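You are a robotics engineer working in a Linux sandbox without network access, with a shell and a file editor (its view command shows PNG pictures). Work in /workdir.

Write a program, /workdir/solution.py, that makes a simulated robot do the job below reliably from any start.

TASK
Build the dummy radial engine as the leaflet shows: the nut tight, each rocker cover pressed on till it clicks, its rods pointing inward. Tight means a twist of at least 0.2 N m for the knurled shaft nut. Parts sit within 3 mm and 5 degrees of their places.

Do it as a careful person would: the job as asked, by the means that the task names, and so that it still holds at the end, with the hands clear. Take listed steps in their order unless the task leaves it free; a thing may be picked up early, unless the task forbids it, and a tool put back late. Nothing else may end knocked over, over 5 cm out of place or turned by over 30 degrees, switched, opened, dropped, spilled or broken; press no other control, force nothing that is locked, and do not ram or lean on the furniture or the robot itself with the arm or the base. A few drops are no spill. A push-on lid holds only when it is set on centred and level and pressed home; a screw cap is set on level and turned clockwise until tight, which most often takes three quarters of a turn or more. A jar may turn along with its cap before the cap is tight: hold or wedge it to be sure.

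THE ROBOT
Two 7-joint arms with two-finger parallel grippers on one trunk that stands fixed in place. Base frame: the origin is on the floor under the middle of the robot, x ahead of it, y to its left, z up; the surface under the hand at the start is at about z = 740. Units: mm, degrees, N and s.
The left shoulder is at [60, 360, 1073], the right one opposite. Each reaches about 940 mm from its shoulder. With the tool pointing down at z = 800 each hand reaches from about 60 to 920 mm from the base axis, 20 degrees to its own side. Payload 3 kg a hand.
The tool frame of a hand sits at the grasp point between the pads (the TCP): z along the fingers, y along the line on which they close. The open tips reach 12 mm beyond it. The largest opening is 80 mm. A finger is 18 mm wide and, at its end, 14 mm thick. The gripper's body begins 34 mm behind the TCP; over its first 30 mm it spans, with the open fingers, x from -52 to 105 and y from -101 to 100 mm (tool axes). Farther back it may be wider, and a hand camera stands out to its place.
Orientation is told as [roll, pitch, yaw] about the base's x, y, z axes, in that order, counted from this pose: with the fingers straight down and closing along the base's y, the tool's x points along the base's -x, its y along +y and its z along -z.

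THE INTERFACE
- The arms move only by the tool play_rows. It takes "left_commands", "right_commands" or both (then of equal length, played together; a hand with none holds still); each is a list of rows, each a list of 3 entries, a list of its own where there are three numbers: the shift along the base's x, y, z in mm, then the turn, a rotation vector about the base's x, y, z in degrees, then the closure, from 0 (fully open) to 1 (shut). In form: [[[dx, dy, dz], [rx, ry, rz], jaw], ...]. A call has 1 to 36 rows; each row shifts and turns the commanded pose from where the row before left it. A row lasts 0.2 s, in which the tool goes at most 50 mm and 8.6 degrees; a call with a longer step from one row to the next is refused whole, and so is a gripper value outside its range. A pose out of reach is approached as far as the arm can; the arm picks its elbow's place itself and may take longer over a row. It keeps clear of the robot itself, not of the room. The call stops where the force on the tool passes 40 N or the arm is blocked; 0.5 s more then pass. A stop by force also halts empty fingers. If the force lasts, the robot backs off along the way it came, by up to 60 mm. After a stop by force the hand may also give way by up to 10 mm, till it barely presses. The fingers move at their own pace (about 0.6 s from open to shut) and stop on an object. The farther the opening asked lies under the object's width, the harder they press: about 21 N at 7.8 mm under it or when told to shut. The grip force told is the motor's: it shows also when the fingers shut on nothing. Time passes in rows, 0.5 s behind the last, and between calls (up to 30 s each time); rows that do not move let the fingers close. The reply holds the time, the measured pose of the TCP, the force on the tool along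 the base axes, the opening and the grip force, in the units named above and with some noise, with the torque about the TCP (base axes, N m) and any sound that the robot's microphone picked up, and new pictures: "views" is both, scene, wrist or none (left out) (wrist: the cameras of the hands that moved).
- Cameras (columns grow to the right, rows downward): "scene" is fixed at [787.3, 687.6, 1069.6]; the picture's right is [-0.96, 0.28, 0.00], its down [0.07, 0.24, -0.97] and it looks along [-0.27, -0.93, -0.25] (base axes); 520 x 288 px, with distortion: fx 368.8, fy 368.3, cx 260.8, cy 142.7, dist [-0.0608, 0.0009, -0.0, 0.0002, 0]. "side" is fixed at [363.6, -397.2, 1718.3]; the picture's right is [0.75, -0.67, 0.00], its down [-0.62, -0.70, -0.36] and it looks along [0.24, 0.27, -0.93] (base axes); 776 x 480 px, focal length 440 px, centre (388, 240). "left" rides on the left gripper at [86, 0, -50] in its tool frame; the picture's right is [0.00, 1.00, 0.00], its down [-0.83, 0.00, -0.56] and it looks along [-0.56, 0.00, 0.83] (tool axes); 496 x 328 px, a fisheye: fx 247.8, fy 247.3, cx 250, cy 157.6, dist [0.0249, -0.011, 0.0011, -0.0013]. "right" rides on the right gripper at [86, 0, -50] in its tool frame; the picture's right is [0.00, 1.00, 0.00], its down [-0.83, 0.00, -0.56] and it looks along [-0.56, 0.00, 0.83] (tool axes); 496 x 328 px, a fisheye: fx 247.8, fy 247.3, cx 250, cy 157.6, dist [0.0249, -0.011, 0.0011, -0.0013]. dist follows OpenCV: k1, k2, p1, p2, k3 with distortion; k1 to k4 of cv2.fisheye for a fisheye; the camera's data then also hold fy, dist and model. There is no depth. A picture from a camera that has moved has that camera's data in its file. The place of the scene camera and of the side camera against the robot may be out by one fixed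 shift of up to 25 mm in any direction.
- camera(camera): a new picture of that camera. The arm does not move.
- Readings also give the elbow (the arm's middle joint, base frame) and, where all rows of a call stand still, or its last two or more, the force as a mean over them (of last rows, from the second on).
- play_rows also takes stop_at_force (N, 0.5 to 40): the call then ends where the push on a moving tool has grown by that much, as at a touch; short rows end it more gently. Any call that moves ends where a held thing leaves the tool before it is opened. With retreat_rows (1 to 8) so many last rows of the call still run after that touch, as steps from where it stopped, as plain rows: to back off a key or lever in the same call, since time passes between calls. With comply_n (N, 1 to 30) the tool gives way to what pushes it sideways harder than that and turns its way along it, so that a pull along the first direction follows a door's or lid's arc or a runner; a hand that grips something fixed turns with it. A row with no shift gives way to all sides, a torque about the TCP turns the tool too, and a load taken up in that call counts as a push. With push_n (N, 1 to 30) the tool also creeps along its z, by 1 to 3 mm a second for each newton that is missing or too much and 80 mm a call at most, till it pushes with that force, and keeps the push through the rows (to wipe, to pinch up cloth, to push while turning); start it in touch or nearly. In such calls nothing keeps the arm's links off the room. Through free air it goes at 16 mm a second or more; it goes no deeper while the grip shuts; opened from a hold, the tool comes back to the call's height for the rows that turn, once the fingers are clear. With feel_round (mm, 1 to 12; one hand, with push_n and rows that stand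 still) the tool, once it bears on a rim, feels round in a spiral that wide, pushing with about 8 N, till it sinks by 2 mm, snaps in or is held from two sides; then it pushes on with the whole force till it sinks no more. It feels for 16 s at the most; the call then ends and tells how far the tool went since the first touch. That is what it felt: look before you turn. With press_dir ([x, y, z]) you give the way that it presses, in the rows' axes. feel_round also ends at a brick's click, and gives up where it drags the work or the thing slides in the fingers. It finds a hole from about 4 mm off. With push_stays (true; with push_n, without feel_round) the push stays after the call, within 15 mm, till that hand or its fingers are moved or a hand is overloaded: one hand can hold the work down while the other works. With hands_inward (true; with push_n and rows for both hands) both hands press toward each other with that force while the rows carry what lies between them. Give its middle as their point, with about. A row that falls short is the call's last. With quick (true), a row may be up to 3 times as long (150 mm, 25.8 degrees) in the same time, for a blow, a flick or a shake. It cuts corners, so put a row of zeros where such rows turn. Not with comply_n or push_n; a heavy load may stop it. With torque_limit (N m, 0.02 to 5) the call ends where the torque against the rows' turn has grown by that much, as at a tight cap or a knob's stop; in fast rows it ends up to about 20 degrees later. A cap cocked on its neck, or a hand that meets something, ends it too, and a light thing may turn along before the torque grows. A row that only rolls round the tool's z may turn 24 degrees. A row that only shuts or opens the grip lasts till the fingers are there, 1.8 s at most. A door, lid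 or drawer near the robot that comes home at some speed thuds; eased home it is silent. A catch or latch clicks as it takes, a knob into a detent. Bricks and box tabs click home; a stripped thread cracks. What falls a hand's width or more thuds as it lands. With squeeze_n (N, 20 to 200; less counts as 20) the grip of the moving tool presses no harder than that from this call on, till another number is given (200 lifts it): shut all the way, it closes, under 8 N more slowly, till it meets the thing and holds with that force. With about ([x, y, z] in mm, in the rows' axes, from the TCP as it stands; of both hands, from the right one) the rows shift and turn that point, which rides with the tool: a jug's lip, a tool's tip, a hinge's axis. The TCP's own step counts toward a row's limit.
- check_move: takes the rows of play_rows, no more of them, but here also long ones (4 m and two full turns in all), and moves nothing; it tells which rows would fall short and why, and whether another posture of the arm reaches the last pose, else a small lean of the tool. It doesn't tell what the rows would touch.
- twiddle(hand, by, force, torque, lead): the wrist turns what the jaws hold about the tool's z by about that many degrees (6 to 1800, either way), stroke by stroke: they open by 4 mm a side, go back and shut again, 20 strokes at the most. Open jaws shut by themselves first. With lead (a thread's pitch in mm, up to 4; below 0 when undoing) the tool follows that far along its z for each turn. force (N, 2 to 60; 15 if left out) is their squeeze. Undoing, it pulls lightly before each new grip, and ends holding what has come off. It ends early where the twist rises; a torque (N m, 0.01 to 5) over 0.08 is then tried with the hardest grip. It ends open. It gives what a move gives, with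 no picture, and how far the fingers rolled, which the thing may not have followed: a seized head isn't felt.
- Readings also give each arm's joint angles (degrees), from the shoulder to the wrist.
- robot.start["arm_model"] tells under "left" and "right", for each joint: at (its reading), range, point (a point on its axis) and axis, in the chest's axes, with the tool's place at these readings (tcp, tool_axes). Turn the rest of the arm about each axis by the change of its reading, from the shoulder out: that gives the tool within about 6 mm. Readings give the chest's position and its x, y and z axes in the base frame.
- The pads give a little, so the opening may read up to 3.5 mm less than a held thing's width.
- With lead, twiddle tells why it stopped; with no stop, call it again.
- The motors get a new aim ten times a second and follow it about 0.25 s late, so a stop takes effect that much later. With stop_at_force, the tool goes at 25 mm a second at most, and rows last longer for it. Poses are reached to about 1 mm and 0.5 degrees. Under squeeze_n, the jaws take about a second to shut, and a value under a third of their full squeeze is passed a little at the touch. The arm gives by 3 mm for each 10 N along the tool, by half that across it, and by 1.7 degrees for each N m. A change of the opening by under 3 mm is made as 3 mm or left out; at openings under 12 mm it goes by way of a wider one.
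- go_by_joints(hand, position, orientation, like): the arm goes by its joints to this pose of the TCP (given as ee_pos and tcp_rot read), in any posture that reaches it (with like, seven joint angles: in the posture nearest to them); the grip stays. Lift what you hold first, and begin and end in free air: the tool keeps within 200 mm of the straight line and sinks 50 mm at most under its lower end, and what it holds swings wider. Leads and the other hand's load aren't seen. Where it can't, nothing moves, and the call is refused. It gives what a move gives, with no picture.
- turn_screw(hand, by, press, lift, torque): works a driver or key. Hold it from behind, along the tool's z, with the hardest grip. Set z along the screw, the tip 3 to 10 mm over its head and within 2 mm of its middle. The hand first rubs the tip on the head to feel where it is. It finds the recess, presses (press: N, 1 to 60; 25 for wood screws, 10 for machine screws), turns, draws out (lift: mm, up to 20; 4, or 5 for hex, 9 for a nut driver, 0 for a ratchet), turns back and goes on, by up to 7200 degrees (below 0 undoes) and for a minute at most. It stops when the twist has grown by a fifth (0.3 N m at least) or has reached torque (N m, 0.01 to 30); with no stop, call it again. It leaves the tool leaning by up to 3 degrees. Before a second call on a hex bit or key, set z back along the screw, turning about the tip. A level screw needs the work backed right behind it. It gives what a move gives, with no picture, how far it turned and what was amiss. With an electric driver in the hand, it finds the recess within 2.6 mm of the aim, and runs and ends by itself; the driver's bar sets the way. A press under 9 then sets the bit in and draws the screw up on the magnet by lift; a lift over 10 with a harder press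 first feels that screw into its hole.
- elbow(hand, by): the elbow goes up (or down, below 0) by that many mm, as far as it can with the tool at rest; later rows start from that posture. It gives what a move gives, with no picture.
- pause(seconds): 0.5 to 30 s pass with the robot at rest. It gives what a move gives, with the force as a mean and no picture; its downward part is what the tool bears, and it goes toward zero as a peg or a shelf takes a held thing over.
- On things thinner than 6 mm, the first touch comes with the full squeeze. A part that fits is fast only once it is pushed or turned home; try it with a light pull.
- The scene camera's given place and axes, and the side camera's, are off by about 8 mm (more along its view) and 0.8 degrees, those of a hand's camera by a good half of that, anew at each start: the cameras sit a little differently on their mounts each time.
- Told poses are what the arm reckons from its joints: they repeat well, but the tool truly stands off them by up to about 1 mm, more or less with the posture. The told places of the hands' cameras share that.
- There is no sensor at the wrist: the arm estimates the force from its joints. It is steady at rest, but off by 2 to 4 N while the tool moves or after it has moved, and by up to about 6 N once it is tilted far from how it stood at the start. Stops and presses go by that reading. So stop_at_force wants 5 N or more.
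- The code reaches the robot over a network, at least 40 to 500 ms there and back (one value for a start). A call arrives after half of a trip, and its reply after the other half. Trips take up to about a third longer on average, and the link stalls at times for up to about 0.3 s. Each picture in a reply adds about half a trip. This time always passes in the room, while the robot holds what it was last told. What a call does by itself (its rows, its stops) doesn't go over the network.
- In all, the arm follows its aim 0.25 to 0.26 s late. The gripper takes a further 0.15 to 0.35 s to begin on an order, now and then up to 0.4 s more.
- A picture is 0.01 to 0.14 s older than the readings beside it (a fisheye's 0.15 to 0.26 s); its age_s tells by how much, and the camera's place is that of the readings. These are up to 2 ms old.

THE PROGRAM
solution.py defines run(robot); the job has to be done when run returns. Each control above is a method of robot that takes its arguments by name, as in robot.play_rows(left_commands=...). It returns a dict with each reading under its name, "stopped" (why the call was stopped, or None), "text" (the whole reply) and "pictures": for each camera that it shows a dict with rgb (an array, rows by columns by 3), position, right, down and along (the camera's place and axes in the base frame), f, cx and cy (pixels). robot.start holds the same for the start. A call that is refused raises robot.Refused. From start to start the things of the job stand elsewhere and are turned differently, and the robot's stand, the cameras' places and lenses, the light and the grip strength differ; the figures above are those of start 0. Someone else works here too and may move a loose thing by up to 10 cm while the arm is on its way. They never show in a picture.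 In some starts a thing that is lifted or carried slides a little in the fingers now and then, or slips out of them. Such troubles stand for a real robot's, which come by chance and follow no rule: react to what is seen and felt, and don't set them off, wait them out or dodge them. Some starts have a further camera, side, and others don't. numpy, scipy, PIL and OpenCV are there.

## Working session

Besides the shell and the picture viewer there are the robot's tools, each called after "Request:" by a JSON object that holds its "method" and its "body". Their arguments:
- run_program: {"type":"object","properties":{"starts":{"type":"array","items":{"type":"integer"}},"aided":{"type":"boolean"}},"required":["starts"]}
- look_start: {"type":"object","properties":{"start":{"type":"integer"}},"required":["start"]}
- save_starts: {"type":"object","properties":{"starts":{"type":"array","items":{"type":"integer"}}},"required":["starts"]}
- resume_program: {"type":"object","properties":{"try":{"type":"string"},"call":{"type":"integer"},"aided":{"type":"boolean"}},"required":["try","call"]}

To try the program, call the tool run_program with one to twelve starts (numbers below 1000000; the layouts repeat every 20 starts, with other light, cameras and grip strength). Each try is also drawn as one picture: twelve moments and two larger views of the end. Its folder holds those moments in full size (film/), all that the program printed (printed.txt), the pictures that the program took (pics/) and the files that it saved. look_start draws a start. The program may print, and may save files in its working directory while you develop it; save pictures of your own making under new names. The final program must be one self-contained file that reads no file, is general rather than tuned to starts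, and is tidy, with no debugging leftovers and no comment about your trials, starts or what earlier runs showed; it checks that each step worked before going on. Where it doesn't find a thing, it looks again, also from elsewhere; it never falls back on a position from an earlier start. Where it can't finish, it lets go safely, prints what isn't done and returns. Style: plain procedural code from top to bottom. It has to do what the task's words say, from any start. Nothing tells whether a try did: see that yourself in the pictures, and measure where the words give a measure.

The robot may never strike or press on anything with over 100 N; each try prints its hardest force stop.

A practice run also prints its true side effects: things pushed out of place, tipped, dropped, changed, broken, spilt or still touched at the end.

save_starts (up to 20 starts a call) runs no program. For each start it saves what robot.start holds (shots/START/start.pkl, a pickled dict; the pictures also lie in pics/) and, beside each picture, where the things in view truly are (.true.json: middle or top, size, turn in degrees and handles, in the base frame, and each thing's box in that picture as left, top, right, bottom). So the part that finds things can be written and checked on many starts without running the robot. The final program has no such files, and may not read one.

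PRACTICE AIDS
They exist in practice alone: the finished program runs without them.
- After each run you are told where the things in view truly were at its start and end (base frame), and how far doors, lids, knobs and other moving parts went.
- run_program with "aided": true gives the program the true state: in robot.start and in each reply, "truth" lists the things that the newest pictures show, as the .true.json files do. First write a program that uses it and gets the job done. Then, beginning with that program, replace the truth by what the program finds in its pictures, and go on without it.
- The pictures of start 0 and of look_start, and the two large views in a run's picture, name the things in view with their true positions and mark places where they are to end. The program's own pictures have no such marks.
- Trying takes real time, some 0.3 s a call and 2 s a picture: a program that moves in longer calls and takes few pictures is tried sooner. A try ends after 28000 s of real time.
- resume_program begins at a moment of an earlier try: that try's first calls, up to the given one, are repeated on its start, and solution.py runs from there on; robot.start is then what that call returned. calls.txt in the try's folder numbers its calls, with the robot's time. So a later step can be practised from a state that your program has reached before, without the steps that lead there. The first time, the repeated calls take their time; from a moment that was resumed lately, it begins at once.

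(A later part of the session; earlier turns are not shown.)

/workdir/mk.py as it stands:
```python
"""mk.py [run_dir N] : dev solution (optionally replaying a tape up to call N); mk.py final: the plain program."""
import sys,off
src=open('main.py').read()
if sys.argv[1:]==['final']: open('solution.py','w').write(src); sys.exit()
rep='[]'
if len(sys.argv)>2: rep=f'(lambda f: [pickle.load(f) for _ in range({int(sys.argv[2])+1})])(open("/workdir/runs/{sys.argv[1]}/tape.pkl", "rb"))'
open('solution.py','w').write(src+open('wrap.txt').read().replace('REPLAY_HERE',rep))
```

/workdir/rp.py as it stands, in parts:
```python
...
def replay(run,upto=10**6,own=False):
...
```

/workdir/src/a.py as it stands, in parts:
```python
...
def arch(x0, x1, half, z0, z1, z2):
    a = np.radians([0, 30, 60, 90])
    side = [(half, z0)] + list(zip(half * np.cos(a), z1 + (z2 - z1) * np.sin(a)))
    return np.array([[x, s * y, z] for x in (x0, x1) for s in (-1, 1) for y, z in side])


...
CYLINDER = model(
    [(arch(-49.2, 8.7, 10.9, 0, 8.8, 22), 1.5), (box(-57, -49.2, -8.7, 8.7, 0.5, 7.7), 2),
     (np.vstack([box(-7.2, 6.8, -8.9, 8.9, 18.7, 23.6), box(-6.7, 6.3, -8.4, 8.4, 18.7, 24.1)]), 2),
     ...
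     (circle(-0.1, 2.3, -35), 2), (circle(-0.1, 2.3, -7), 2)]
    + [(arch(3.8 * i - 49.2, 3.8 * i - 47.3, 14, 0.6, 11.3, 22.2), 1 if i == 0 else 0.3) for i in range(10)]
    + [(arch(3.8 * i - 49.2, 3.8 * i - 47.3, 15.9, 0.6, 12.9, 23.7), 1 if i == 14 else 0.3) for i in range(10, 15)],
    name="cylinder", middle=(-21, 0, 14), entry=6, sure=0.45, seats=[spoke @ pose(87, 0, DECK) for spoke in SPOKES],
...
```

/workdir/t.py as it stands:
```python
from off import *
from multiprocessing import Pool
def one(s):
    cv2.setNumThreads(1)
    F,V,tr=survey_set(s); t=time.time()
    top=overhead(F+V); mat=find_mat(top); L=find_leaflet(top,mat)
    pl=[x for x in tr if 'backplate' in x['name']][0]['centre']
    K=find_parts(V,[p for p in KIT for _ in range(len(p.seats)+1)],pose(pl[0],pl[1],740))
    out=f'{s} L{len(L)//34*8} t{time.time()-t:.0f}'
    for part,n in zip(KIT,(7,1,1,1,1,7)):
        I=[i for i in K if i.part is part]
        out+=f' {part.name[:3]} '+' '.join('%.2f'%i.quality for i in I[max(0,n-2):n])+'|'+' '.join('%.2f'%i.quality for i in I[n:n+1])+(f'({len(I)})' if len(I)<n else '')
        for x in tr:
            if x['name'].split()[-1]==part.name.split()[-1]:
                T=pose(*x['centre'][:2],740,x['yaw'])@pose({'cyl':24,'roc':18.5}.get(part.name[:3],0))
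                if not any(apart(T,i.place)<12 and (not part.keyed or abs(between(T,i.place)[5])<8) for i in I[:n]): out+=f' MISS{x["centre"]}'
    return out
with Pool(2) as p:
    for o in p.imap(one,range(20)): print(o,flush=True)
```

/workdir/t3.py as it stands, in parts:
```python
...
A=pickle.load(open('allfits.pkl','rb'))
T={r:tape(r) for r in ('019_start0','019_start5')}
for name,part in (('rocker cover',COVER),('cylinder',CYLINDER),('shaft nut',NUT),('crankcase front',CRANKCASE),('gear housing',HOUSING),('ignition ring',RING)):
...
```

```bash
cd /workdir; export OMP_NUM_THREADS=1 OPENBLAS_NUM_THREADS=1
python3 - <<'E'
s=open('src/a.py').read()
s=s.replace("[(arch(-49.2, 8.7, 10.9, 0, 8.8, 22), 1.5),","[(arch(-49.2, 8.7, 10.9, 0, 8.8, 19), 1),")
s=s.replace("1 if i == 0 else 0.3)","1 if i == 0 else 0.05)").replace("1 if i == 14 else 0.3)","1 if i == 14 else 0.05)")
open('src/a.py','w').write(s)
E
cat t5.py | head -40; python3 t.py
```

```text
from off import *
from multiprocessing import Pool
def cyl(wf,wc,top,wend=1,z0=0.6):
    return model(
    [(arch(-49.2, 8.7, 10.9, 0, 8.8, top), wc), (box(-57, -49.2, -8.7, 8.7, 0.5, 7.7), 2),
     (np.vstack([box(-7.2, 6.8, -8.9, 8.9, 18.7, 23.6), box(-6.7, 6.3, -8.4, 8.4, 18.7, 24.1)]), 2),
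     (np.vstack([box(-3, 3, -3, 3, 24.1, 29.1), box(-2, 2, -2, 2, 24.1, 30.1)]), 1.5)]
    + [(arch(3.8 * i - 49.2, 3.8 * i - 47.3, 14, z0, 11.3, 22.2), wend if i == 0 else wf) for i in range(10)]
    + [(arch(3.8 * i - 49.2, 3.8 * i - 47.3, 15.9, z0, 12.9, 23.7), 1 if i == 14 else wf) for i in range(10, 15)],keyed=True,middle=(-21,0,14))
M={'.3 1.5 22':cyl(.3,1.5,22),'.15 1.5 22':cyl(.15,1.5,22),'.15 1.5 19':cyl(.15,1.5,19),'.1 1.5 19':cyl(.1,1.5,19),'.1 1.5 20.5':cyl(.1,1.5,20.5),'.05 1 19':cyl(.05,1,19),'.1 1 19 e.3':cyl(.1,1,19,.3)}
def one(s):
    cv2.setNumThreads(1)
    F,V,tr=survey_set(s); out=[]
    for x in tr:
        if 'cylinder' in x['name']:
            T=pose(*x['centre'][:2],740,x['yaw'])@pose(24)
            vs=sorted([v for v in V if seen_edges(v,CYLINDER,T)[3]>.9],key=lambda v:apart(v.camera,T))[:3]
            out.append([[max(fit_lying(v,m,T@pose(-21)@pose(yaw=f)@pose(21),(9,9,0,0,0,10))[1] for v in vs) for f in (0,180)] for m in M.values()])
    return out
with Pool(2) as p: R=np.array(sum(p.map(one,range(20)),[]))
for k,n in enumerate(M): print(n,'right',np.percentile(R[:,k,0],[0,5,50]),'flip',np.percentile(R[:,k,1],[50,95,100]),'margin',np.percentile(R[:,k,0]-R[:,k,1],[0,2,10,50]))
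0 L448 t4 cyl 0.64 0.60| cra 0.78| ign 0.93| gea 0.93| sha 0.89| roc 0.94 0.90|
1 L440 t6 cyl 0.65 0.58| cra 0.88| ign 0.88| gea 0.99| sha 0.94| roc 0.97 0.97|
2 L448 t5 cyl 0.57 0.55| cra 0.80| ign 0.82| gea 0.90| sha 0.86| roc 0.88 0.86|
3 L448 t5 cyl 0.61 0.59| cra 0.85| ign 0.82| gea 0.92|0.71 sha |(0) roc 0.94 0.90|
4 L440 t5 cyl 0.67 0.66| cra 0.86| ign 0.94| gea 0.95| sha 0.91| roc 0.96 0.91|
5 L456 t5 cyl 0.64 0.63| cra 0.90| ign 0.95| gea 0.98| sha 0.92| roc 0.95 0.90|
6 L456 t5 cyl 0.66 0.64| cra 0.90| ign 0.92| gea 0.99| sha 0.88| roc 0.93 0.91|
7 L448 t6 cyl 0.62 0.57| cra 0.87| ign 0.86| gea 0.96| sha 0.80| roc 0.84 0.83|
8 L440 t5 cyl 0.56 0.56| cra 0.84| ign 0.88| gea 0.88| sha 0.88| roc 0.92 0.90|
9 L456 t6 cyl 0.63 0.63| cra 0.85| ign 0.88| gea 1.00| sha 0.88| roc 0.88 0.84|
10 L456 t5 cyl 0.58 0.52| cra 0.91| ign 0.86| gea 0.80| sha 0.86| roc 0.89 0.89|
11 L448 t6 cyl 0.67 0.66| cra 0.86| ign 0.91| gea 0.97| sha 0.84| roc 0.93 0.92|
12 L456 t5 cyl 0.67 0.67| cra 0.87| ign 0.91| gea 1.00| sha 0.92| roc 0.96 0.95|
13 L448 t5 cyl 0.65 0.63| cra 0.84| ign 0.76| gea 1.00| sha 0.85| roc 0.84 0.82|
14 L448 t6 cyl 0.65 0.61| cra 0.91| ign 0.76| gea 0.96| sha 0.91| roc 0.80 0.78|
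15 L448 t6 cyl 0.66 0.64| cra 0.90| ign 0.91| gea 1.00| sha 0.91| roc 0.95 0.89|
16 L392 t5 cyl 0.60 0.59| cra 0.91| ign 0.91| gea 0.95| sha 0.89| roc 0.96 0.94|
17 L440 t6 cyl 0.59 0.58| cra 0.87| ign 0.86| gea 0.96| sha 0.88| roc 0.93 0.86|
18 L456 t6 cyl 0.65 0.65| cra 0.86| ign 0.78| gea 0.92| sha 0.91| roc 0.88 0.74|
19 L440 t5 cyl 0.59 0.55| cra 0.83| ign 0.91| gea 1.00| sha 0.96| roc 0.95 0.94|
```

```bash
cd /workdir; export OMP_NUM_THREADS=1 OPENBLAS_NUM_THREADS=1
python3 mk.py; python3 -m pyflakes main.py 2>&1 | head; ls runs | tail -8
python3 - <<'E'
from rp import *
r=replay('019_start0',120)
print(r.log[-3500:])
E
```

```text
python3.13: No module named pyflakes
018_start0
018_start19
018_start3
018_start5
019_start0
019_start19
019_start3
019_start5Traceback (most recent call last):
  File "<stdin>", line 2, in <module>
  File "/workdir/rp.py", line 23, in replay
    try: G['run'](r)
         ~~~~~~~~^^^
  File "<string>", line 1387, in run
  File "<string>", line 1299, in run
  File "<string>", line 1273, in work
  File "<string>", line 1260, in build
  File "<string>", line 1170, in mount_one
  File "<string>", line 1127, in insert
  File "<string>", line 674, in look
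  File "<string>", line 267, in make_view
TypeError: 'NoneType' object is not subscriptable
```

Request:
{"method": "run_program", "body": {"starts": [23,39,28,29]}}

```text
start 23: the program ran to its end; ended at 778 s after 390 calls; force stops 0; side effects: none; picture: runs/020_start23/film.png
truly, at the start (base frame, mm): engine backplate middle [608.0, -133.0, 787.0], turned -99.0 degrees; finned cylinder middle [433.0, -116.0, 755.0], turned -15.0 degrees; finned cylinder middle [543.0, 26.0, 755.0], turned 1.0 degrees; finned cylinder middle [455.0, 30.0, 755.0], turned -3.0 degrees; finned cylinder middle [584.0, 86.0, 755.0], turned 7.0 degrees; finned cylinder middle [448.0, 114.0, 755.0], turned -3.0 degrees; finned cylinder middle [649.0, 154.0, 755.0], turned -4.0 degrees; finned cylinder middle [504.0, 224.0, 755.0], turned -20.0 degrees; crankcase front middle [674.0, 74.0, 754.0], turned -90.0 degrees; ignition ring middle [661.0, -526.0, 744.0], turned 5.0 degrees; gear housing middle [679.0, 223.0, 752.0], turned 41.0 degrees; rocker cover middle [442.0, -247.0, 746.0], turned -9.0 degrees; rocker cover middle [612.0, -284.0, 746.0], turned 4.0 degrees; rocker cover middle [422.0, -316.0, 746.0], turned 31.0 degrees; rocker cover middle [511.0, -301.0, 746.0], turned -3.0 degrees; rocker cover middle [452.0, -396.0, 746.0], turned -5.0 degrees
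truly, at the end (base frame, mm): engine backplate middle [608.0, -132.0, 787.0], turned -108.0 degrees; finned cylinder middle [662.0, -98.0, 775.0], turned 33.0 degrees; finned cylinder middle [563.0, -89.0, 775.0], turned 136.0 degrees; finned cylinder middle [668.0, -152.0, 775.0], turned -18.0 degrees; finned cylinder middle [630.0, -191.0, 775.0], turned -70.0 degrees; finned cylinder middle [615.0, -70.0, 775.0], turned 84.0 degrees; finned cylinder middle [576.0, -186.0, 775.0], turned -121.0 degrees; finned cylinder middle [546.0, -141.0, 775.0], turned -172.0 degrees; crankcase front middle [608.0, -132.0, 782.0], turned 41.0 degrees; ignition ring middle [609.0, -132.0, 786.0], turned -128.0 degrees; gear housing middle [609.0, -132.0, 808.0], turned 176.0 degrees; rocker cover middle [615.0, -64.0, 790.0], turned 84.0 degrees; rocker cover middle [573.0, -191.0, 790.0], turned -121.0 degrees; rocker cover middle [632.0, -196.0, 790.0], turned -70.0 degrees; rocker cover middle [559.0, -85.0, 790.0], turned 136.0 degrees; rocker cover middle [666.0, -95.0, 790.0], turned 34.0 degrees
#390 The engine is built.

start 39: the program ran to its end; ended at 631 s after 322 calls; force stops 1, the hardest at 40 N; side effects: none; picture: runs/020_start39/film.png
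truly, at the start (base frame, mm): engine backplate middle [557.0, -86.0, 787.0], turned -84.0 degrees; finned cylinder middle [372.0, 25.0, 755.0], turned 4.0 degrees; finned cylinder middle [467.0, 69.0, 755.0], turned -19.0 degrees; finned cylinder middle [392.0, 135.0, 755.0], turned -4.0 degrees; finned cylinder middle [513.0, 131.0, 755.0], turned 7.0 degrees; finned cylinder middle [401.0, 197.0, 755.0], turned 8.0 degrees; finned cylinder middle [508.0, 237.0, 755.0], turned 27.0 degrees; finned cylinder middle [477.0, 307.0, 755.0], turned 1.0 degrees; crankcase front middle [635.0, 107.0, 754.0], turned 33.0 degrees; ignition ring middle [374.0, -94.0, 744.0], turned -55.0 degrees; gear housing middle [620.0, 266.0, 752.0], turned -169.0 degrees; rocker cover middle [402.0, -205.0, 746.0], turned -37.0 degrees; rocker cover middle [547.0, -237.0, 746.0], turned 5.0 degrees; rocker cover middle [361.0, -286.0, 746.0], turned 10.0 degrees; rocker cover middle [458.0, -275.0, 746.0], turned -32.0 degrees; rocker cover middle [412.0, -344.0, 746.0], turned 8.0 degrees
truly, at the end (base frame, mm): engine backplate middle [557.0, -86.0, 787.0], turned -84.0 degrees; finned cylinder middle [620.0, -80.0, 775.0], turned 6.0 degrees; finned cylinder middle [602.0, -131.0, 775.0], turned -45.0 degrees; finned cylinder middle [550.0, -148.0, 775.0], turned -97.0 degrees; finned cylinder middle [591.0, -34.0, 775.0], turned 57.0 degrees; finned cylinder middle [498.0, -65.0, 775.0], turned 161.0 degrees; finned cylinder middle [537.0, -27.0, 775.0], turned 109.0 degrees; finned cylinder middle [477.0, 307.0, 755.0], turned 1.0 degrees; crankcase front middle [635.0, 107.0, 754.0], turned 33.0 degrees; ignition ring middle [374.0, -94.0, 744.0], turned -55.0 degrees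; gear housing middle [620.0, 266.0, 752.0], turned -169.0 degrees; rocker cover middle [402.0, -205.0, 746.0], turned -37.0 degrees; rocker cover middle [547.0, -237.0, 746.0], turned 5.0 degrees; rocker cover middle [361.0, -286.0, 746.0], turned 10.0 degrees; rocker cover middle [458.0, -275.0, 746.0], turned -32.0 degrees; rocker cover middle [412.0, -344.0, 746.0], turned 8.0 degrees
#152 Looking again: the right arm found no way
#204 Looking again: the right arm found no way
#238 Looking again: the right arm found no way
#272 Looking again: the right arm found no way
#306 Looking again: the right arm found no way
#306 Stopping: too much went wrong
#307 Not done: 1 x cylinder not mounted; 1 x crankcase front not mounted; 1 x ignition ring not mounted; 1 x gear housing not mounted; 1 x shaft nut not mounted; 7 x rocker cover not mounted; the nut is not tight

start 28: the program ran to its end; ended at 1078 s after 435 calls; force stops 0; side effects: none; picture: runs/020_start28/film.png
truly, at the start (base frame, mm): engine backplate middle [651.0, -91.0, 787.0], turned -89.0 degrees; finned cylinder middle [471.0, 43.0, 755.0], turned -23.0 degrees; finned cylinder middle [603.0, 57.0, 755.0], turned 8.0 degrees; finned cylinder middle [474.0, 131.0, 755.0], turned 8.0 degrees; finned cylinder middle [574.0, 115.0, 755.0], turned 2.0 degrees; finned cylinder middle [495.0, 192.0, 755.0], turned 2.0 degrees; finned cylinder middle [678.0, 192.0, 755.0], turned 9.0 degrees; finned cylinder middle [507.0, 257.0, 755.0], turned 31.0 degrees; crankcase front middle [635.0, 277.0, 754.0], turned 79.0 degrees; ignition ring middle [485.0, -53.0, 744.0], turned 6.0 degrees; gear housing middle [800.0, 199.0, 752.0], turned 73.0 degrees; rocker cover middle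 [500.0, -143.0, 746.0], turned -16.0 degrees; rocker cover middle [700.0, -232.0, 746.0], turned 7.0 degrees; rocker cover middle [477.0, -267.0, 746.0], turned -9.0 degrees; rocker cover middle [707.0, -311.0, 746.0], turned -40.0 degrees; rocker cover middle [574.0, -239.0, 746.0], turned -4.0 degrees
truly, at the end (base frame, mm): engine backplate middle [651.0, -92.0, 787.0], turned -92.0 degrees; finned cylinder middle [714.0, -94.0, 775.0], turned -3.0 degrees; finned cylinder middle [593.0, -116.0, 775.0], turned -156.0 degrees; finned cylinder middle [639.0, -30.0, 775.0], turned 100.0 degrees; finned cylinder middle [595.0, -62.0, 775.0], turned 152.0 degrees; finned cylinder middle [634.0, -152.0, 775.0], turned -105.0 degrees; finned cylinder middle [692.0, -44.0, 775.0], turned 49.0 degrees; finned cylinder middle [689.0, -142.0, 775.0], turned -54.0 degrees; crankcase front middle [651.0, -92.0, 782.0], turned 73.0 degrees; ignition ring middle [651.0, -93.0, 786.0], turned 4.0 degrees; gear housing middle [651.0, -92.0, 808.0], turned 11.0 degrees; rocker cover middle [590.0, -60.0, 790.0], turned 152.0 degrees; rocker cover middle [588.0, -118.0, 790.0], turned -155.0 degrees; rocker cover middle [695.0, -40.0, 790.0], turned 49.0 degrees; rocker cover middle [692.0, -147.0, 790.0], turned -53.0 degrees; rocker cover middle [633.0, -158.0, 790.0], turned -105.0 degrees
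#96 Looking again: the cylinder slipped out of the fingers
#435 The engine is built.

start 29: the program ran to its end; ended at 1133 s after 486 calls; force stops 0; side effects: none; picture: runs/020_start29/film.png
truly, at the start (base frame, mm): engine backplate middle [529.0, -125.0, 787.0], turned -89.0 degrees; finned cylinder middle [360.0, -4.0, 755.0], turned -12.0 degrees; finned cylinder middle [483.0, 14.0, 755.0], turned -4.0 degrees; finned cylinder middle [380.0, 70.0, 755.0], turned -3.0 degrees; finned cylinder middle [517.0, 88.0, 755.0], turned -6.0 degrees; finned cylinder middle [361.0, 142.0, 755.0], turned -12.0 degrees; finned cylinder middle [500.0, 168.0, 755.0], turned 10.0 degrees; finned cylinder middle [362.0, 225.0, 755.0], turned 5.0 degrees; crankcase front middle [628.0, 55.0, 754.0], turned -65.0 degrees; ignition ring middle [633.0, -453.0, 744.0], turned 147.0 degrees; gear housing middle [579.0, 236.0, 752.0], turned 139.0 degrees; rocker cover middle [366.0, -183.0, 746.0], turned -25.0 degrees; rocker cover middle [449.0, -263.0, 746.0], turned 8.0 degrees; rocker cover middle [378.0, -328.0, 746.0], turned -3.0 degrees; rocker cover middle [534.0, -286.0, 746.0], turned -32.0 degrees; rocker cover middle [498.0, -459.0, 746.0], turned -16.0 degrees
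truly, at the end (base frame, mm): engine backplate middle [529.0, -125.0, 787.0], turned -89.0 degrees; finned cylinder middle [592.0, -124.0, 775.0], turned 1.0 degrees; finned cylinder middle [473.0, -153.0, 775.0], turned -154.0 degrees; finned cylinder middle [517.0, -178.0, 783.0], turned -100.0 degrees; finned cylinder middle [567.0, -76.0, 775.0], turned 52.0 degrees; finned cylinder middle [472.0, -98.0, 775.0], turned 155.0 degrees; finned cylinder middle [569.0, -174.0, 775.0], turned -51.0 degrees; finned cylinder middle [515.0, -64.0, 775.0], turned 104.0 degrees; crankcase front middle [427.0, 61.0, 754.0], turned 12.0 degrees; ignition ring middle [633.0, -453.0, 744.0], turned 147.0 degrees; gear housing middle [579.0, 236.0, 752.0], turned 139.0 degrees; rocker cover middle [366.0, -183.0, 746.0], turned -25.0 degrees; rocker cover middle [449.0, -263.0, 746.0], turned 8.0 degrees; rocker cover middle [378.0, -328.0, 746.0], turned -3.0 degrees; rocker cover middle [534.0, -286.0, 746.0], turned -32.0 degrees; rocker cover middle [498.0, -459.0, 746.0], turned -16.0 degrees
#135 Looking again: the cylinder slipped out of the fingers
#269 Looking again: a crankcase front would not go on
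#318 Looking again: the crankcase front slipped out of the fingers
#392 Looking again: the crankcase front slipped out of the fingers
#485 Looking again: a crankcase front would not go on
#485 Stopping: too much went wrong
#486 Not done: 1 x crankcase front not mounted; 1 x ignition ring not mounted; 1 x gear housing not mounted; 1 x shaft nut not mounted; 7 x rocker cover not mounted; the nut is not tight
```

```bash
cd /workdir; sed -n '/^#125 /,/^#156 /p' runs/020_start39/log.txt | cut -c1-260; grep -n "STOP" runs/020_start39/log.txt | cut -c1-300
```

```text
#125 236.6 r6 [419.9, 134.4, 914.8] [0.2, 0.1, 175.7] op 27.7 29.1 F [-1.1, -2.5, -2.0] T 0.04  
#126 238.8 rJ [550.0, -152.0, 915.4] [0.0, 0.0, 83.8] op 27.7 28.6 F [0.1, 0.3, -1.8] T -0.15   [23, 10, 0, 130, 0, 39, -61]
#127 240.4 r5 [549.9, -151.9, 865.0] [0.0, 0.0, 83.3] op 27.7 29.6 F [-0.5, -1.5, -2.1] T 0.05 PIC 
   fit cylinder q 0.73 [ 0.35  0.23  0.71  0.23 -0.51 -0.18] at [ 547.64 -173.13  849.71] -96.9
   fit cylinder q 0.72 [ 0.38  0.27  0.74  0.37 -0.5  -0.19] at [ 547.67 -173.16  849.74] -96.9
   fit engine q 0.82 [ 0.43 -0.47  0.41  0.05 -0.07  0.08] at [557.72 -86.81 740.41] -45.2
#128 242.3 r4 [550.2, -152.0, 809.6] [0.2, -0.5, 83.3] op 27.7 29.2 F [1.7, -0.1, -2.2] T -0.04  
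#129 244.4 r2 [549.8, -152.1, 779.5] [0.3, -0.5, 83.3] op 27.4 29.1 F [-0.9, 2.2, -0.9] T 0.19  STOP stopped in row 2 (right hand): the force on the tool changed by as much as was asked; the commanded pose now lies on the row's line, as far along as the tool g
#130 247.8 r14 [550.2, -152.1, 779.4] [0.0, -0.4, 83.4] op 27.4 28.8 F [-3.6, -1.6, 11.4] T -0.23  
#131 251.2 r14 [550.3, -152.3, 779.1] [0.0, -0.6, 83.5] op 27.4 28.9 F [-5.8, -4.0, 10.7] T -0.09  
ENTER cylinder False height 3.6 err [ 0.47 -0.18 -0.01]
#132 252.6 r4 [549.7, -152.3, 806.6] [0.0, -0.6, 83.7] op 27.4 28.8 F [1.2, 0.6, -1.1] T -0.22 PIC 
   fit cylinder q 0.70 [ 0.32 -0.17 -2.51  0.1   0.09  0.09] at [ 547.42 -173.68  788.58] -96.4
   fit cylinder q 0.75 [-0.18 -0.28 -3.24 -0.13 -0.75  0.25] at [ 547.36 -173.17  787.84] -96.2
   fit engine q 0.72 [-0.2  -0.14  0.05 -0.16 -0.11  0.12] at [557.48 -86.77 740.05] -45.1
#133 254.1 r2 [549.8, -152.4, 806.6] [0.3, -1.0, 83.7] op 27.4 28.4 F [-0.2, 2.5, -1.4] T -0.29  
#134 255.8 r1 [550.1, -152.2, 779.0] [-0.1, -1.2, 83.7] op 27.4 29.3 F [1.2, 1.2, 1.2] T -0.1  
ENTER cylinder True height 0.0 err [0.05 0.3  0.31]
#135 257.0 r2 [550.0, -152.4, 777.9] [-0.1, -1.2, 83.7] op 41.4 0.0 F [-0.4, -0.3, -0.8] T 0.0  
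#136 258.6 r5 [549.6, -152.2, 823.2] [-0.1, -1.2, 83.7] op 41.4 0.0 F [0.0, 0.7, -1.6] T -0.11 PIC 
   fit cylinder q 0.77 [-0.68  0.44 -0.14  0.01 -0.03  0.4 ] at [ 548.1  -172.52  759.86] -96.1
   fit cylinder q 0.76 [-0.91  0.4  -5.   -0.08 -1.12  0.58] at [ 548.08 -172.28  759.  ] -96.0
   SEATED cylinder 0.77 True [-0.68  0.44 -0.14  0.01 -0.03  0.4 ]
MOUNTED 5
PLAN cylinder right hold 0 cost 0 tilt 0 from [424.93 200.77 740.1 ] 8 seat -3
#137 260.3 r4 [549.7, -152.2, 914.7] [-0.1, -1.2, 83.7] op 41.4 0.1 F [-0.7, 1.0, -2.0] T 0.01  
#138 262.7 rJ [419.7, 198.2, 915.1] [-0.1, 0.2, -172.6] op 41.4 0.1 F [-0.4, -1.5, -0.9] T -0.03   [56, 30, 1, 100, -1, 50, -130]
#139 264.4 r6 [404.1, 198.4, 831.2] [0.0, 0.2, -172.5] op 41.4 0.0 F [-0.4, -1.6, -2.7] T -0.17 PIC 
   fit cylinder q 0.74 [ 0.52 -0.63  0.    0.    0.    0.  ] at [425.52 200.21 740.1 ] 7.5
#140 265.5 r1 [404.9, 197.4, 801.7] [-0.1, 0.2, -172.4] op 41.4 0.0 F [1.1, 0.5, -1.1] T -0.09  
#141 267.9 r2 [404.6, 197.6, 756.3] [0.0, 0.2, -172.5] op 41.4 0.1 F [1.4, 0.5, 0.1] T 0.02  
#142 269.2 r2 [404.5, 197.6, 756.1] [0.0, 0.2, -172.5] op 27.7 28.7 F [1.3, 0.5, 0.1] T 0.02  
#143 271.0 r6 [420.4, 197.3, 915.4] [0.0, 0.2, -172.5] op 27.7 29.0 F [1.6, -0.7, -1.7] T 0.1  
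#144 276.1 rJ [495.7, -64.9, 915.1] [0.0, 0.0, -19.3] op 27.7 29.1 F [-0.4, 1.5, -1.2] T 0.0   [34, 10, 0, 132, 0, 38, 53]
#145 277.7 r5 [495.2, -64.6, 865.0] [0.0, 0.0, -19.2] op 27.7 28.9 F [-0.6, -0.6, -2.7] T -0.17 PIC 
   fit cylinder q 0.73 [ 0.05  0.05  0.43 -0.02 -0.13 -0.11] at [475.3  -57.73 849.43] 160.7
   fit cylinder q 0.72 [ 0.06  0.06  0.43 -0.   -0.14 -0.11] at [475.29 -57.73 849.43] 160.7
   fit engine q 0.77 [-0.2   0.65  0.1   0.12  0.01  0.09] at [557.8  -86.17 740.1 ] -45.0
#146 279.7 r4 [495.8, -64.0, 809.5] [0.1, 0.0, -19.2] op 27.7 29.3 F [-0.9, 0.0, -0.2] T -0.1  
#147 282.0 r2 [495.4, -64.3, 776.0] [0.0, 0.0, -19.3] op 27.7 28.7 F [-0.6, -0.6, -1.3] T -0.02  STOP stopped in row 2 (right hand): the force on the tool changed by as much as was asked; the commanded pose now lies on the row's line, as far along as the tool 
ENTER cylinder True height 0.4 err [-0.13 -0.01 -0.11]
#148 282.8 r1 [495.4, -64.3, 776.0] [0.0, 0.0, -19.2] op 27.7 28.5 F [-1.1, -1.1, 1.3] T -0.02  
#149 284.2 r2 [495.5, -64.2, 774.9] [0.0, 0.0, -19.2] op 41.7 0.0 F [-1.1, -0.9, -2.1] T -0.03  
#150 285.8 r5 [495.9, -64.1, 819.7] [0.0, 0.0, -19.2] op 41.7 0.0 F [-0.2, 0.5, -1.5] T -0.02 PIC 
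   fit cylinder q 0.66 [-0.26 -0.17  0.22  0.15 -0.08 -0.02] at [475.97 -57.36 760.22] 160.7
   fit cylinder q 0.66 [-0.28 -0.15 -3.87  0.26 -0.19  0.02] at [475.98 -57.39 760.13] 160.7
   SEATED cylinder 0.66 True [-0.26 -0.17  0.22  0.15 -0.08 -0.02]
MOUNTED 6
PLAN cylinder right hold 1 cost 3 tilt 0 from [501.23 307.86 740.1 ] 1 seat -2
#151 287.5 r4 [495.7, -64.9, 914.5] [0.0, 0.0, -19.2] op 41.7 0.1 F [1.1, 0.5, 0.7] T -0.04  
REFUSED go_by_joints [480.237019320458, 307.50652528352015, 915.0] [0.0, 0.0, -179.02399592628547] it found no way there; nothing moved
#152 288.5 rJ [495.6, -64.5, 965.0] [0.1, 0.0, -19.2] op 41.7 0.0 F [-1.3, -1.0, -1.1] T -0.05   [33, 4, 1, 130, 0, 46, 54]
REFUSED go_by_joints [480.237019320458, 307.50652528352015, 965.0] [0.0, 0.0, -179.02399592628547] it found no way there; nothing moved
REFUSED go_by_joints [480.237019320458, 307.50652528352015, 915.0] [0.0, 0.0, -179.02399592628547] it found no way there; nothing moved
SAY Looking again: the right arm found no way
#153 291.1 rJ [329.5, -340.0, 1140.0] [0.3, -0.1, -0.3] op 41.7 0.0 F [-0.3, 1.0, -0.9] T -0.12   [4, -55, 0, 153, 0, 81, 4]
#154 293.6 lJ [485.9, 269.8, 924.0] [0.0, 20.2, -0.1] op 80.1 0.2 F [0.7, 0.4, -1.8] T 0.07   [8, 4, 2, 134, 4, 61, 8]
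#155 294.9 l4 [485.8, 270.0, 924.2] [0.0, 20.1, -0.1] op 80.1 0.0 F [0.8, 0.3, -1.7] T 0.08 PIC 
#156 296.9 lJ [700.6, 269.7, 938.4] [0.0, 8.2, -0.2] op 80.1 0.1 F [-0.5, 0.3, 0.1] T 0.05   [7, 29, 1, 96, 1, 63, 7]
173:#116 217.4 r1 [535.9, -23.8, 780.2] [0.0, 0.1, -71.0] op 26.9 29.0 F [-1.7, -1.6, -0.2] T -0.09  STOP stopped in row 1 (right hand): the force on the tool passed its limit at 40 N (the readings are from after the stop); the commanded pose is now the measured one
196:#129 244.4 r2 [549.8, -152.1, 779.5] [0.3, -0.5, 83.3] op 27.4 29.1 F [-0.9, 2.2, -0.9] T 0.19  STOP stopped in row 2 (right hand): the force on the tool changed by as much as was asked; the commanded pose now lies on the row's line, as far along as the tool got
228:#147 282.0 r2 [495.4, -64.3, 776.0] [0.0, 0.0, -19.3] op 27.7 28.7 F [-0.6, -0.6, -1.3] T -0.02  STOP stopped in row 2 (right hand): the force on the tool changed by as much as was asked; the commanded pose now lies on the row's line, as far along as the tool got
```

```bash
cd /workdir; grep -v "^#" runs/020_start29/log.txt | cut -c1-200 | grep -v "   fit" | head -90; grep STOP runs/020_start29/log.txt | cut -c1-250
```

```text
MOUNTED 0
ROOM [ 326. -514.  686.  248.] -602.0 702.56 448.0 647
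ENGINE [ 523.93 -126.2 ] 0 0.8639947128244387
MOUNT [ 0.85  1.47  7.49 -0.04  0.07 -0.45] [ 528.97 -124.33] 0.6 misfit 0.41
MOUNT [ 2.4  -1.56  6.26  0.04  0.1   0.2 ] [ 529.21 -125.58] 0.5 misfit 0.42
PARTS [('roc', 397, -330, -4, 0.99), ('gea', 579, 237, 0, 0.97), ('roc', 489, -366, -8, 0.97), ('roc', 383, -191, -25, 0.97), ('roc', 550, -297, -33, 0.96), ('roc', 468, -261, 8, 0.94), ('cra', 627, 5
PLAN cylinder right hold 0 cost 0 tilt 0 from [383.03  -8.73 740.1 ] -12 seat 0
ENTER cylinder True height 0.9 err [ 0.09  0.03 -0.09]
   SEATED cylinder 0.63 True [-0.47  0.29  0.07 -0.17  0.02  0.12]
MOUNTED 1
PLAN cylinder right hold 0 cost 0 tilt 0 from [540.24  85.71 740.1 ] -6 seat 1
ENTER cylinder True height 0.5 err [ 0.75  0.09 -0.11]
   SEATED cylinder 0.63 True [-0.21 -0.37 -0.16  0.06  0.31 -0.24]
MOUNTED 2
PLAN cylinder right hold 0 cost 0 tilt 0 from [384.93 228.12 740.1 ] 5 seat 2
ENTER cylinder True height 0.2 err [ 0.39  0.13 -0.06]
   SEATED cylinder 0.66 True [-0.23 -0.28 -0.03  0.05  0.24  0.06]
MOUNTED 3
PLAN cylinder right hold 0 cost 0 tilt 0 from [522.55 172.53 740.1 ] 10 seat -1
ENTER cylinder True height -0.1 err [ 0.3  -0.03  0.05]
   SEATED cylinder 0.71 True [-0.33  0.22 -0.4  -0.03  0.4   0.13]
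MOUNTED 4
PLAN cylinder right hold 0 cost 0 tilt 0 from [384.04 137.42 740.1 ] -12 seat 3
ENTER cylinder True height -0.1 err [0.59 0.31 0.15]
   SEATED cylinder 0.64 True [-0.16 -0.23  0.07  0.17  0.02  0.13]
MOUNTED 5
PLAN cylinder right hold 0 cost 0 tilt 0 from [403.24  69.67 740.1 ] -3 seat -2
SAY Looking again: the cylinder slipped out of the fingers
ENGINE [ 528.13 -124.35] 1 0.6888225233176074
PARTS [('gea', 579, 236, 0, 0.98), ('roc', 397, -330, -4, 0.97), ('roc', 383, -191, -25, 0.97), ('roc', 468, -261, 8, 0.96), ('roc', 489, -366, -9, 0.93), ('cra', 628, 55, 0, 0.89), ('roc', 516, -465,
MOUNTED 0
   SEATED cylinder 0.72 True [ 0.28 -1.99 -0.74  0.05 -0.19 -1.05]
   SEATED cylinder 0.73 True [-0.71 -0.83 -0.23 -0.06 -0.19 -0.68]
   SEATED cylinder 0.38 True [-0.91  2.38 -0.81 -0.01  0.26 -1.88]
   SEATED cylinder 0.79 True [-0.22  0.49 -0.29  0.02 -0.17 -0.01]
   SEATED cylinder 0.68 True [-0.4  -2.28 -0.22  0.06 -0.09 -1.12]
   SEATED cylinder 0.36 True [-0.96  4.15 -0.06 -0.17 -0.19 -0.21]
   SEATED cylinder 0.69 True [-0.13 -0.12 -0.1  -0.08 -0.21  0.02]
   SEATED cylinder 0.67 True [-0.19  0.64 -0.32  0.09 -0.01  0.47]
   SEATED cylinder 0.65 True [-0.89 -2.   -0.02  0.13 -0.49 -1.  ]
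   SEATED cylinder 0.71 True [ 0.13  0.48 -0.57  0.08  0.01  0.4 ]
   SEATED cylinder 0.63 True [ 0.17  0.15  0.03 -0.01 -0.15  0.48]
   SEATED cylinder 0.68 True [ 0.35  0.2  -0.19  0.12 -0.2   0.44]
   SEATED cylinder 0.21 False [ 1.81  4.19  9.75 -0.89  6.78  0.32]
   SEATED cylinder 0.14 True [ 2.86 -2.87  0.65  0.14  0.16  0.26]
   SEATED cylinder 0.17 True [ 0.23 -2.29  0.1   0.03  0.05  1.66]
   SEATED cylinder 0.34 True [ 2.98  1.16  0.19 -0.08  0.14 -0.45]
   SEATED cylinder 0.54 True [-3.93 -3.08  0.07  0.16 -0.25  2.88]
   SEATED cylinder 0.35 True [-0.07  0.62 -0.06  0.03  0.21 -0.07]
   SEATED cylinder 0.60 False [-0.22  6.76  4.07 -0.6  -6.12  2.76]
   SEATED cylinder 0.71 True [-0.22  0.4   0.24  0.05  0.06 -0.25]
   SEATED cylinder 0.76 True [ 0.11 -0.98 -0.25  0.02 -0.01 -0.58]
MOUNTED 6
PLAN cylinder left hold [  0. -10. -93.] cost 2 tilt 0 from [506.04  12.79 740.1 ] -3 RELAY
PLAN cylinder left hold 0 cost 0 tilt 0 from [427.04  81.   740.  ] 90 seat -3
ENTER cylinder True height 0.1 err [-0.04 -0.43 -0.05]
   SEATED cylinder 0.69 True [-0.07 -0.07  0.24 -0.02 -0.23 -0.39]
MOUNTED 7
PLAN crankcase front left hold 0 cost 0 tilt 0 from [627.67  55.4  740.1 ] 0 seat 0
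ENTER crankcase front True height 58.8 err [-0.34  0.05 -0.35]
   SEATED crankcase front 0.63 False [-0.52 -0.34 20.63 -1.55  1.36  0.  ]
PLAN crankcase front right hold [ 0.  0. 46.] cost 0 tilt 2 from [ 528.59 -124.51  788.63] 1 RELAY
PLAN crankcase front right hold 0 cost 0 tilt 0 from [426.11  60.93 740.  ] -45 seat 0
ENTER crankcase front True height 58.9 err [ 0.35 -0.17  0.07]
   SEATED crankcase front 0.62 False [-0.07 -0.88 20.38 -2.22  1.25  0.01]
PLAN crankcase front right hold [ 0.  0. 61.] cost 0 tilt 3 from [ 528.93 -126.26  788.38] 1 RELAY
PLAN crankcase front right hold 0 cost 0 tilt 0 from [425.86  60.99 740.  ] -60 seat 0
ENTER crankcase front True height 59.0 err [-0.38 -0.44  0.08]
   SEATED crankcase front 0.57 False [-0.57 -0.33 20.59 -2.32  1.28  0.01]
PLAN crankcase front right hold [ 0.  0. 61.] cost 0 tilt 3 from [ 528.85 -125.87  788.59] 1 RELAY
SAY Looking again: a crankcase front would not go on
ENGINE [ 528.52 -124.64] 1 0.5958554350458649
PARTS [('gea', 579, 237, 0, 0.99), ('roc', 383, -191, -26, 0.98), ('roc', 550, -297, -33, 0.98), ('roc', 397, -330, -3, 0.97), ('roc', 521, -543, -27, 0.93), ('ign', 633, -453, 0, 0.92), ('cra', 426, 
PLAN crankcase front right hold 0 cost 0 tilt 0 from [425.58  59.72 740.1 ] 0 seat 0
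ENTER crankcase front True height 58.8 err [-0.18  0.24 -0.08]
   SEATED crankcase front 0.58 False [-0.27 -0.56 20.2  -2.16  1.01 -0.  ]
PLAN crankcase front right hold [ 0.  0. 61.] cost 0 tilt 2 from [ 528.8  -125.98  788.2 ] 1 RELAY
PLAN crankcase front right hold 0 cost 0 tilt 0 from [425.95  60.9  740.  ] -60 seat 0
SAY Looking again: the crankcase front slipped out of the fingers
ENGINE [ 528.33 -124.51] 52 0.5506477866554452
PARTS [('gea', 579, 237, 0, 1.0), ('roc', 550, -297, -32, 0.99), ('roc', 397, -330, -3, 0.97), ('roc', 383, -191, -25, 0.97), ('roc', 468, -261, 8, 0.93), ('roc', 489, -366, -8, 0.93), ('cra', 423, 60
PLAN crankcase front right hold 0 cost 0 tilt 0 from [423.06  60.02 740.1 ] 0 seat 0
ENTER crankcase front True height 59.2 err [-0.06 -0.25 -0.02]
   SEATED crankcase front 0.63 False [-0.12 -0.28 20.2  -0.6   2.57  0.  ]
PLAN crankcase front right hold [ 0.  0. 67.] cost 0 tilt 3 from [ 529.29 -125.84  788.2 ] 52 RELAY
PLAN crankcase front right hold 0 cost 0 tilt 0 from [425.82  61.04 740.  ] -15 seat 0
ENTER crankcase front True height 58.9 err [-0.41  0.45  0.24]
   SEATED crankcase front 0.70 False [-0.28 -0.07 20.17 -1.1   2.66  0.  ]
PLAN crankcase front right hold [ 0.  0. 82.] cost 0 tilt 3 from [ 529.08 -125.73  788.17] 52 RELAY
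PLAN crankcase front right hold 0 cost 0 tilt 0 from [425.71  61.19 740.  ] -30 seat 0
#134 289.9 rJ [514.7, -180.9, 915.2] [0.1, -0.1, 81.7] op 0.0 26.3 F [0.2, 0.3, 0.4] T -0.08  STOP stopped (right hand): the held thing left the tool; the commanded pose is now the measured one [25, 4, -3, 139, 1, 36, -61]
#204 454.3 l2 [529.6, -124.7, 822.4] [-0.2, 0.0, 0.4] op 38.8 38.2 F [-1.8, 1.1, 0.9] T 0.1  STOP stopped in row 2 (left hand): the force on the tool changed by as much as was asked; the commanded pose now lies on the row's line, as far along as the 
#230 513.0 r2 [529.8, -125.3, 822.6] [0.2, -0.1, 0.8] op 38.6 39.0 F [0.0, 0.0, 1.5] T -0.09  STOP stopped in row 2 (right hand): the force on the tool changed by as much as was asked; the commanded pose now lies on the row's line, as far along as th
#255 568.2 r2 [529.8, -125.2, 822.8] [-0.1, 0.1, 0.8] op 38.6 39.5 F [0.3, 0.3, 2.0] T -0.04  STOP stopped in row 2 (right hand): the force on the tool changed by as much as was asked; the commanded pose now lies on the row's line, as far along as th
#298 667.9 r2 [530.1, -124.7, 823.1] [-0.1, 0.0, 0.6] op 38.4 38.9 F [1.3, 1.1, 0.6] T 0.0  STOP stopped in row 2 (right hand): the force on the tool changed by as much as was asked; the commanded pose now lies on the row's line, as far along as the 
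#318 710.5 r5 [426.2, 60.0, 915.6] [0.2, -0.1, -60.0] op 12.0 0.1 F [-0.3, 0.5, 1.0] T -0.06  STOP stopped in row 5 (right hand): the held thing left the tool; the commanded pose is now the measured one heard: thud
#347 783.5 r2 [529.6, -124.6, 821.7] [0.4, -0.3, 52.2] op 38.0 38.8 F [-0.3, -0.1, 1.0] T 0.01  STOP stopped in row 2 (right hand): the force on the tool changed by as much as was asked; the commanded pose now lies on the row's line, as far along as 
#372 839.9 r2 [529.6, -124.3, 821.4] [0.0, 0.1, 52.4] op 38.0 38.2 F [-0.5, -0.1, 2.0] T -0.04  STOP stopped in row 2 (right hand): the force on the tool changed by as much as was asked; the commanded pose now lies on the row's line, as far along as 
#392 885.1 r5 [426.2, 61.6, 914.7] [0.0, -0.1, -29.7] op 15.8 0.0 F [0.9, -0.8, 0.1] T -0.21  STOP stopped in row 5 (right hand): the held thing left the tool; the commanded pose is now the measured one heard: thud
#421 959.0 r2 [529.2, -125.0, 822.2] [0.0, 0.4, -50.9] op 38.6 38.9 F [0.0, -0.2, 2.3] T 0.1  STOP stopped in row 2 (right hand): the force on the tool changed by as much as was asked; the commanded pose now lies on the row's line, as far along as th
#446 1027.0 r2 [529.0, -124.7, 821.9] [-0.4, 0.2, -50.6] op 38.8 38.6 F [0.2, -0.2, 2.2] T -0.05  STOP stopped in row 2 (right hand): the force on the tool changed by as much as was asked; the commanded pose now lies on the row's line, as far along a
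#471 1094.4 r2 [529.0, -124.7, 821.7] [-0.1, 0.0, -50.9] op 38.6 38.4 F [-0.3, 0.3, 3.8] T 0.13  STOP stopped in row 2 (right hand): the force on the tool changed by as much as was asked; the commanded pose now lies on the row's line, as far along as
```

```bash
cd /workdir; export OMP_NUM_THREADS=1 OPENBLAS_NUM_THREADS=1
sed -n '/^#110 /,/^#122 /p' runs/020_start39/log.txt | cut -c1-200; grep -n PIC runs/020_start29/log.txt | sed -n '38,52p' | cut -c1-100;  sed -n '/^#90 /,/^#97 /p' runs/020_start28/log.txt | cut -c1-200; grep PARTS runs/020_start28/log.txt
```

```text
#110 203.9 r4 [536.6, -23.4, 809.1] [0.1, 0.1, -70.7] op 27.7 28.9 F [0.4, 0.3, -1.4] T 0.01  
#111 205.9 r2 [536.4, -23.4, 780.3] [0.1, 0.3, -70.7] op 26.9 28.4 F [-2.3, -3.1, 11.5] T -0.04  
#112 209.3 r14 [536.4, -23.1, 780.3] [0.1, 0.1, -71.0] op 26.9 28.8 F [-1.2, -4.1, 12.7] T -0.14  
#113 212.7 r14 [536.6, -23.4, 780.3] [0.1, 0.1, -71.1] op 26.9 29.0 F [-1.8, -2.7, 10.6] T -0.17  
ENTER cylinder False height 5.0 err [ 0.68  0.48 -0.13]
#114 214.1 r4 [536.4, -23.8, 806.5] [0.0, 0.1, -71.0] op 26.9 28.8 F [-0.2, -1.6, -2.2] T -0.11 PIC 
   fit cylinder q 0.53 [ 0.99 -0.16 -3.34 -0.12  0.83  0.21] at [529.67  -2.45 787.87] 109.2
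   fit cylinder q 0.74 [-0.51  0.28 -5.02  0.16 -0.19 -0.22] at [529.75  -4.   786.19] 108.8
   fit engine q 0.73 [ 0.32 -0.26  0.11 -0.01  0.17 -0.06] at [557.76 -86.17 740.11] -45.3
#115 215.4 r2 [536.3, -23.8, 806.4] [0.0, 0.1, -71.0] op 26.9 28.5 F [-0.4, -1.5, -1.9] T -0.1  
#116 217.4 r1 [535.9, -23.8, 780.2] [0.0, 0.1, -71.0] op 26.9 29.0 F [-1.7, -1.6, -0.2] T -0.09  STOP stopped in row 1 (right hand): the force on the tool passed its limit at 40 N (the readings are fr
ENTER cylinder True height -0.2 err [-0.26 -0.18 -0.18]
#117 218.8 r2 [535.9, -23.8, 780.2] [0.0, 0.1, -71.0] op 42.0 0.1 F [-1.3, -0.6, -1.1] T -0.14  
#118 220.4 r5 [536.3, -24.1, 825.9] [0.0, 0.1, -71.0] op 42.0 0.0 F [1.3, -0.3, -1.3] T -0.12 PIC 
   fit cylinder q 0.69 [ 0.08  0.07  0.14  0.19 -0.16 -0.05] at [529.44  -3.89 760.14] 108.9
   fit cylinder q 0.71 [-0.18  0.1  -4.88  0.33 -1.33  0.06] at [529.49  -4.14 759.12] 109.0
   SEATED cylinder 0.69 True [ 0.08  0.07  0.14  0.19 -0.16 -0.05]
MOUNTED 4
PLAN cylinder right hold 0 cost 0 tilt 0 from [415.74 133.74 740.1 ] -4 seat -1
#119 222.1 r4 [536.1, -23.5, 914.6] [0.0, 0.1, -71.0] op 42.0 0.0 F [0.3, -0.3, -2.3] T -0.09  
#120 228.2 rJ [419.9, 135.8, 915.1] [0.2, 0.1, 175.8] op 42.0 0.1 F [-0.3, 0.2, -3.2] T -0.19   [50, 22, 4, 113, -2, 45, -120]
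#121 230.0 r6 [394.9, 135.3, 830.7] [0.2, 0.1, 175.7] op 42.0 0.1 F [1.6, -1.1, -3.9] T -0.05 PIC 
   fit cylinder q 0.61 [ 0.69 -0.53  0.    0.    0.    0.11] at [416.39 133.16 740.1 ] -4.2
#122 231.0 r1 [395.7, 135.1, 801.2] [0.2, 0.2, 175.7] op 42.0 0.0 F [-0.1, -0.3, -1.9] T 0.0  
198:#129 279.5 r6 [382.2, 70.7, 831.2] [0.1, 0.2, 177.4] op 41.6 0.2 F [0.1, -0.3, -0.1] T -0.13 PIC
209:#138 297.9 l4 [479.5, 216.9, 923.5] [0.1, 19.9, 0.0] op 80.0 0.0 F [-1.3, 1.2, 0.0] T 0.06 PIC 
211:#140 301.8 l4 [694.0, 216.4, 939.2] [0.1, 7.9, 0.1] op 80.0 0.1 F [-0.6, 2.5, -1.6] T 0.06 PIC 
213:#142 306.6 l4 [694.2, 37.2, 938.7] [0.2, 7.9, 0.1] op 80.0 0.0 F [-0.7, 3.4, -0.9] T 0.06 PIC 
215:#144 310.6 l4 [479.7, 37.2, 923.4] [0.0, 20.2, 0.0] op 80.0 0.0 F [-1.8, 1.9, -1.1] T 0.24 PIC 
218:#147 318.7 r4 [479.8, -342.5, 924.1] [-0.1, 19.9, 0.0] op 79.6 0.1 F [0.6, 0.0, -1.1] T -0.22 PI
220:#149 322.8 r4 [694.2, -342.9, 938.9] [0.0, 8.1, 0.1] op 79.6 0.0 F [0.3, -0.7, -0.6] T 0.03 PIC 
222:#151 326.0 r4 [694.5, -183.3, 938.7] [0.0, 8.1, 0.1] op 79.6 0.2 F [-0.3, 0.2, -0.4] T -0.15 PIC
224:#153 330.0 r4 [479.9, -182.8, 923.6] [0.0, 20.0, 0.1] op 79.6 0.1 F [1.1, 0.8, 0.7] T -0.23 PIC 
229:#155 346.8 r4 [518.5, -54.0, 935.5] [0.2, 0.0, -0.2] op 79.6 0.1 F [0.5, 0.4, -1.0] T -0.2 PIC 
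231:#157 350.1 r4 [547.9, -194.4, 894.9] [0.0, 0.0, -0.1] op 79.6 0.0 F [0.7, 0.2, -0.5] T -0.29 PIC
234:#160 355.9 r4 [468.2, -114.2, 924.9] [0.1, 0.1, 89.8] op 79.6 0.0 F [0.4, 0.2, -0.1] T -0.02 PIC
236:#162 359.3 r4 [578.1, -94.3, 894.9] [0.0, 0.1, 89.8] op 79.6 0.0 F [1.1, -0.9, 0.7] T -0.09 PIC 
239:#165 365.3 r4 [508.1, -64.3, 894.7] [-0.1, 0.0, -179.9] op 79.6 0.1 F [0.8, -0.2, 0.3] T -0.12 P
242:#168 371.2 r4 [538.1, -184.3, 934.8] [-0.1, 0.0, -179.9] op 79.6 0.0 F [0.6, -0.3, -0.7] T 0.0 P
#90 214.9 lJ [329.8, 340.1, 1139.5] [0.1, -0.1, 0.0] op 41.7 0.0 F [-1.4, -0.4, 0.5] T -0.07   [4, -55, 0, 153, 0, 81, 4]
#91 219.9 rJ [509.8, 259.7, 914.9] [0.0, 0.0, -148.7] op 42.5 0.0 F [0.4, -1.4, -2.0] T 0.11   [52, 50, 4, 65, -3, 65, -156]
#92 222.0 r6 [509.3, 260.0, 830.9] [0.0, 0.0, -148.8] op 42.5 0.0 F [0.0, -0.2, -1.9] T -0.02 PIC 
   fit cylinder q 0.65 [ 0.28 -2.    0.    0.    0.   -0.16] at [528.47 269.07 740.1 ] 31.3
#93 223.7 r1 [510.9, 257.8, 801.3] [0.0, 0.0, -148.8] op 42.5 0.0 F [-1.3, -0.9, -0.8] T 0.07  
#94 226.5 r2 [510.7, 257.8, 755.9] [0.0, 0.0, -148.8] op 42.5 0.0 F [0.1, -0.7, -0.6] T 0.19  
#95 228.1 r2 [510.6, 257.8, 755.7] [0.0, 0.0, -148.8] op 27.5 38.2 F [0.1, -0.6, -0.5] T 0.19  
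#96 229.7 r6 [511.0, 257.7, 855.2] [0.0, 0.0, -148.8] op 0.0 29.7 F [0.3, -1.1, -0.7] T 0.19  STOP stopped in row 4 (right hand): the held thing left the tool; the commanded pose is now the measured o
SAY Looking again: the cylinder slipped out of the fingers
#97 231.3 r3 [510.8, 258.1, 914.4] [0.0, 0.0, -148.8] op 0.0 29.3 F [-0.8, -0.4, -2.8] T 0.03  
PARTS [('roc', 648, -375, 17, 0.99), ('roc', 722, -323, -40, 0.98), ('gea', 800, 199, 0, 0.97), ('roc', 519, -149, -17, 0.96), ('roc', 719, -231, 6, 0.95), ('roc', 495, -270, -9, 0.93), ('ign', 485, -51, 0, 0.92), ('roc', 570, -360, 5, 0.9), ('cra', 634, 277, 0, 0.9), ('roc', 593, -241, -4, 0.88), ('cyl', 497, 136, 8, 0.73), ('cyl', 702, 196, 9, 0.72), ('cyl', 626, 61, 8, 0.71), ('cyl', 518, 194, 2, 0.69), ('cyl', 492, 35, -23, 0.68), ('cyl', 597, 117, 2, 0.68), ('cyl', 527, 271, 31, 0.66), ('sha', 602, -498, 0, 0.88)]
PARTS [('roc', 722, -323, -40, 0.98), ('roc', 495, -270, -9, 0.98), ('roc', 519, -148, -17, 0.98), ('roc', 719, -231, 7, 0.97), ('roc', 570, -360, 5, 0.97), ('gea', 800, 200, 0, 0.95), ('ign', 486, -53, 0, 0.93), ('roc', 593, -240, -4, 0.91), ('cra', 634, 278, 0, 0.9), ('roc', 648, -376, 16, 0.78), ('cyl', 497, 135, 8, 0.76), ('cyl', 528, 271, 31, 0.73), ('cyl', 518, 194, 2, 0.72), ('cyl', 597, 117, 2, 0.7), ('cyl', 626, 61, 8, 0.69), ('sha', 602, -498, 0, 0.86)]
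```

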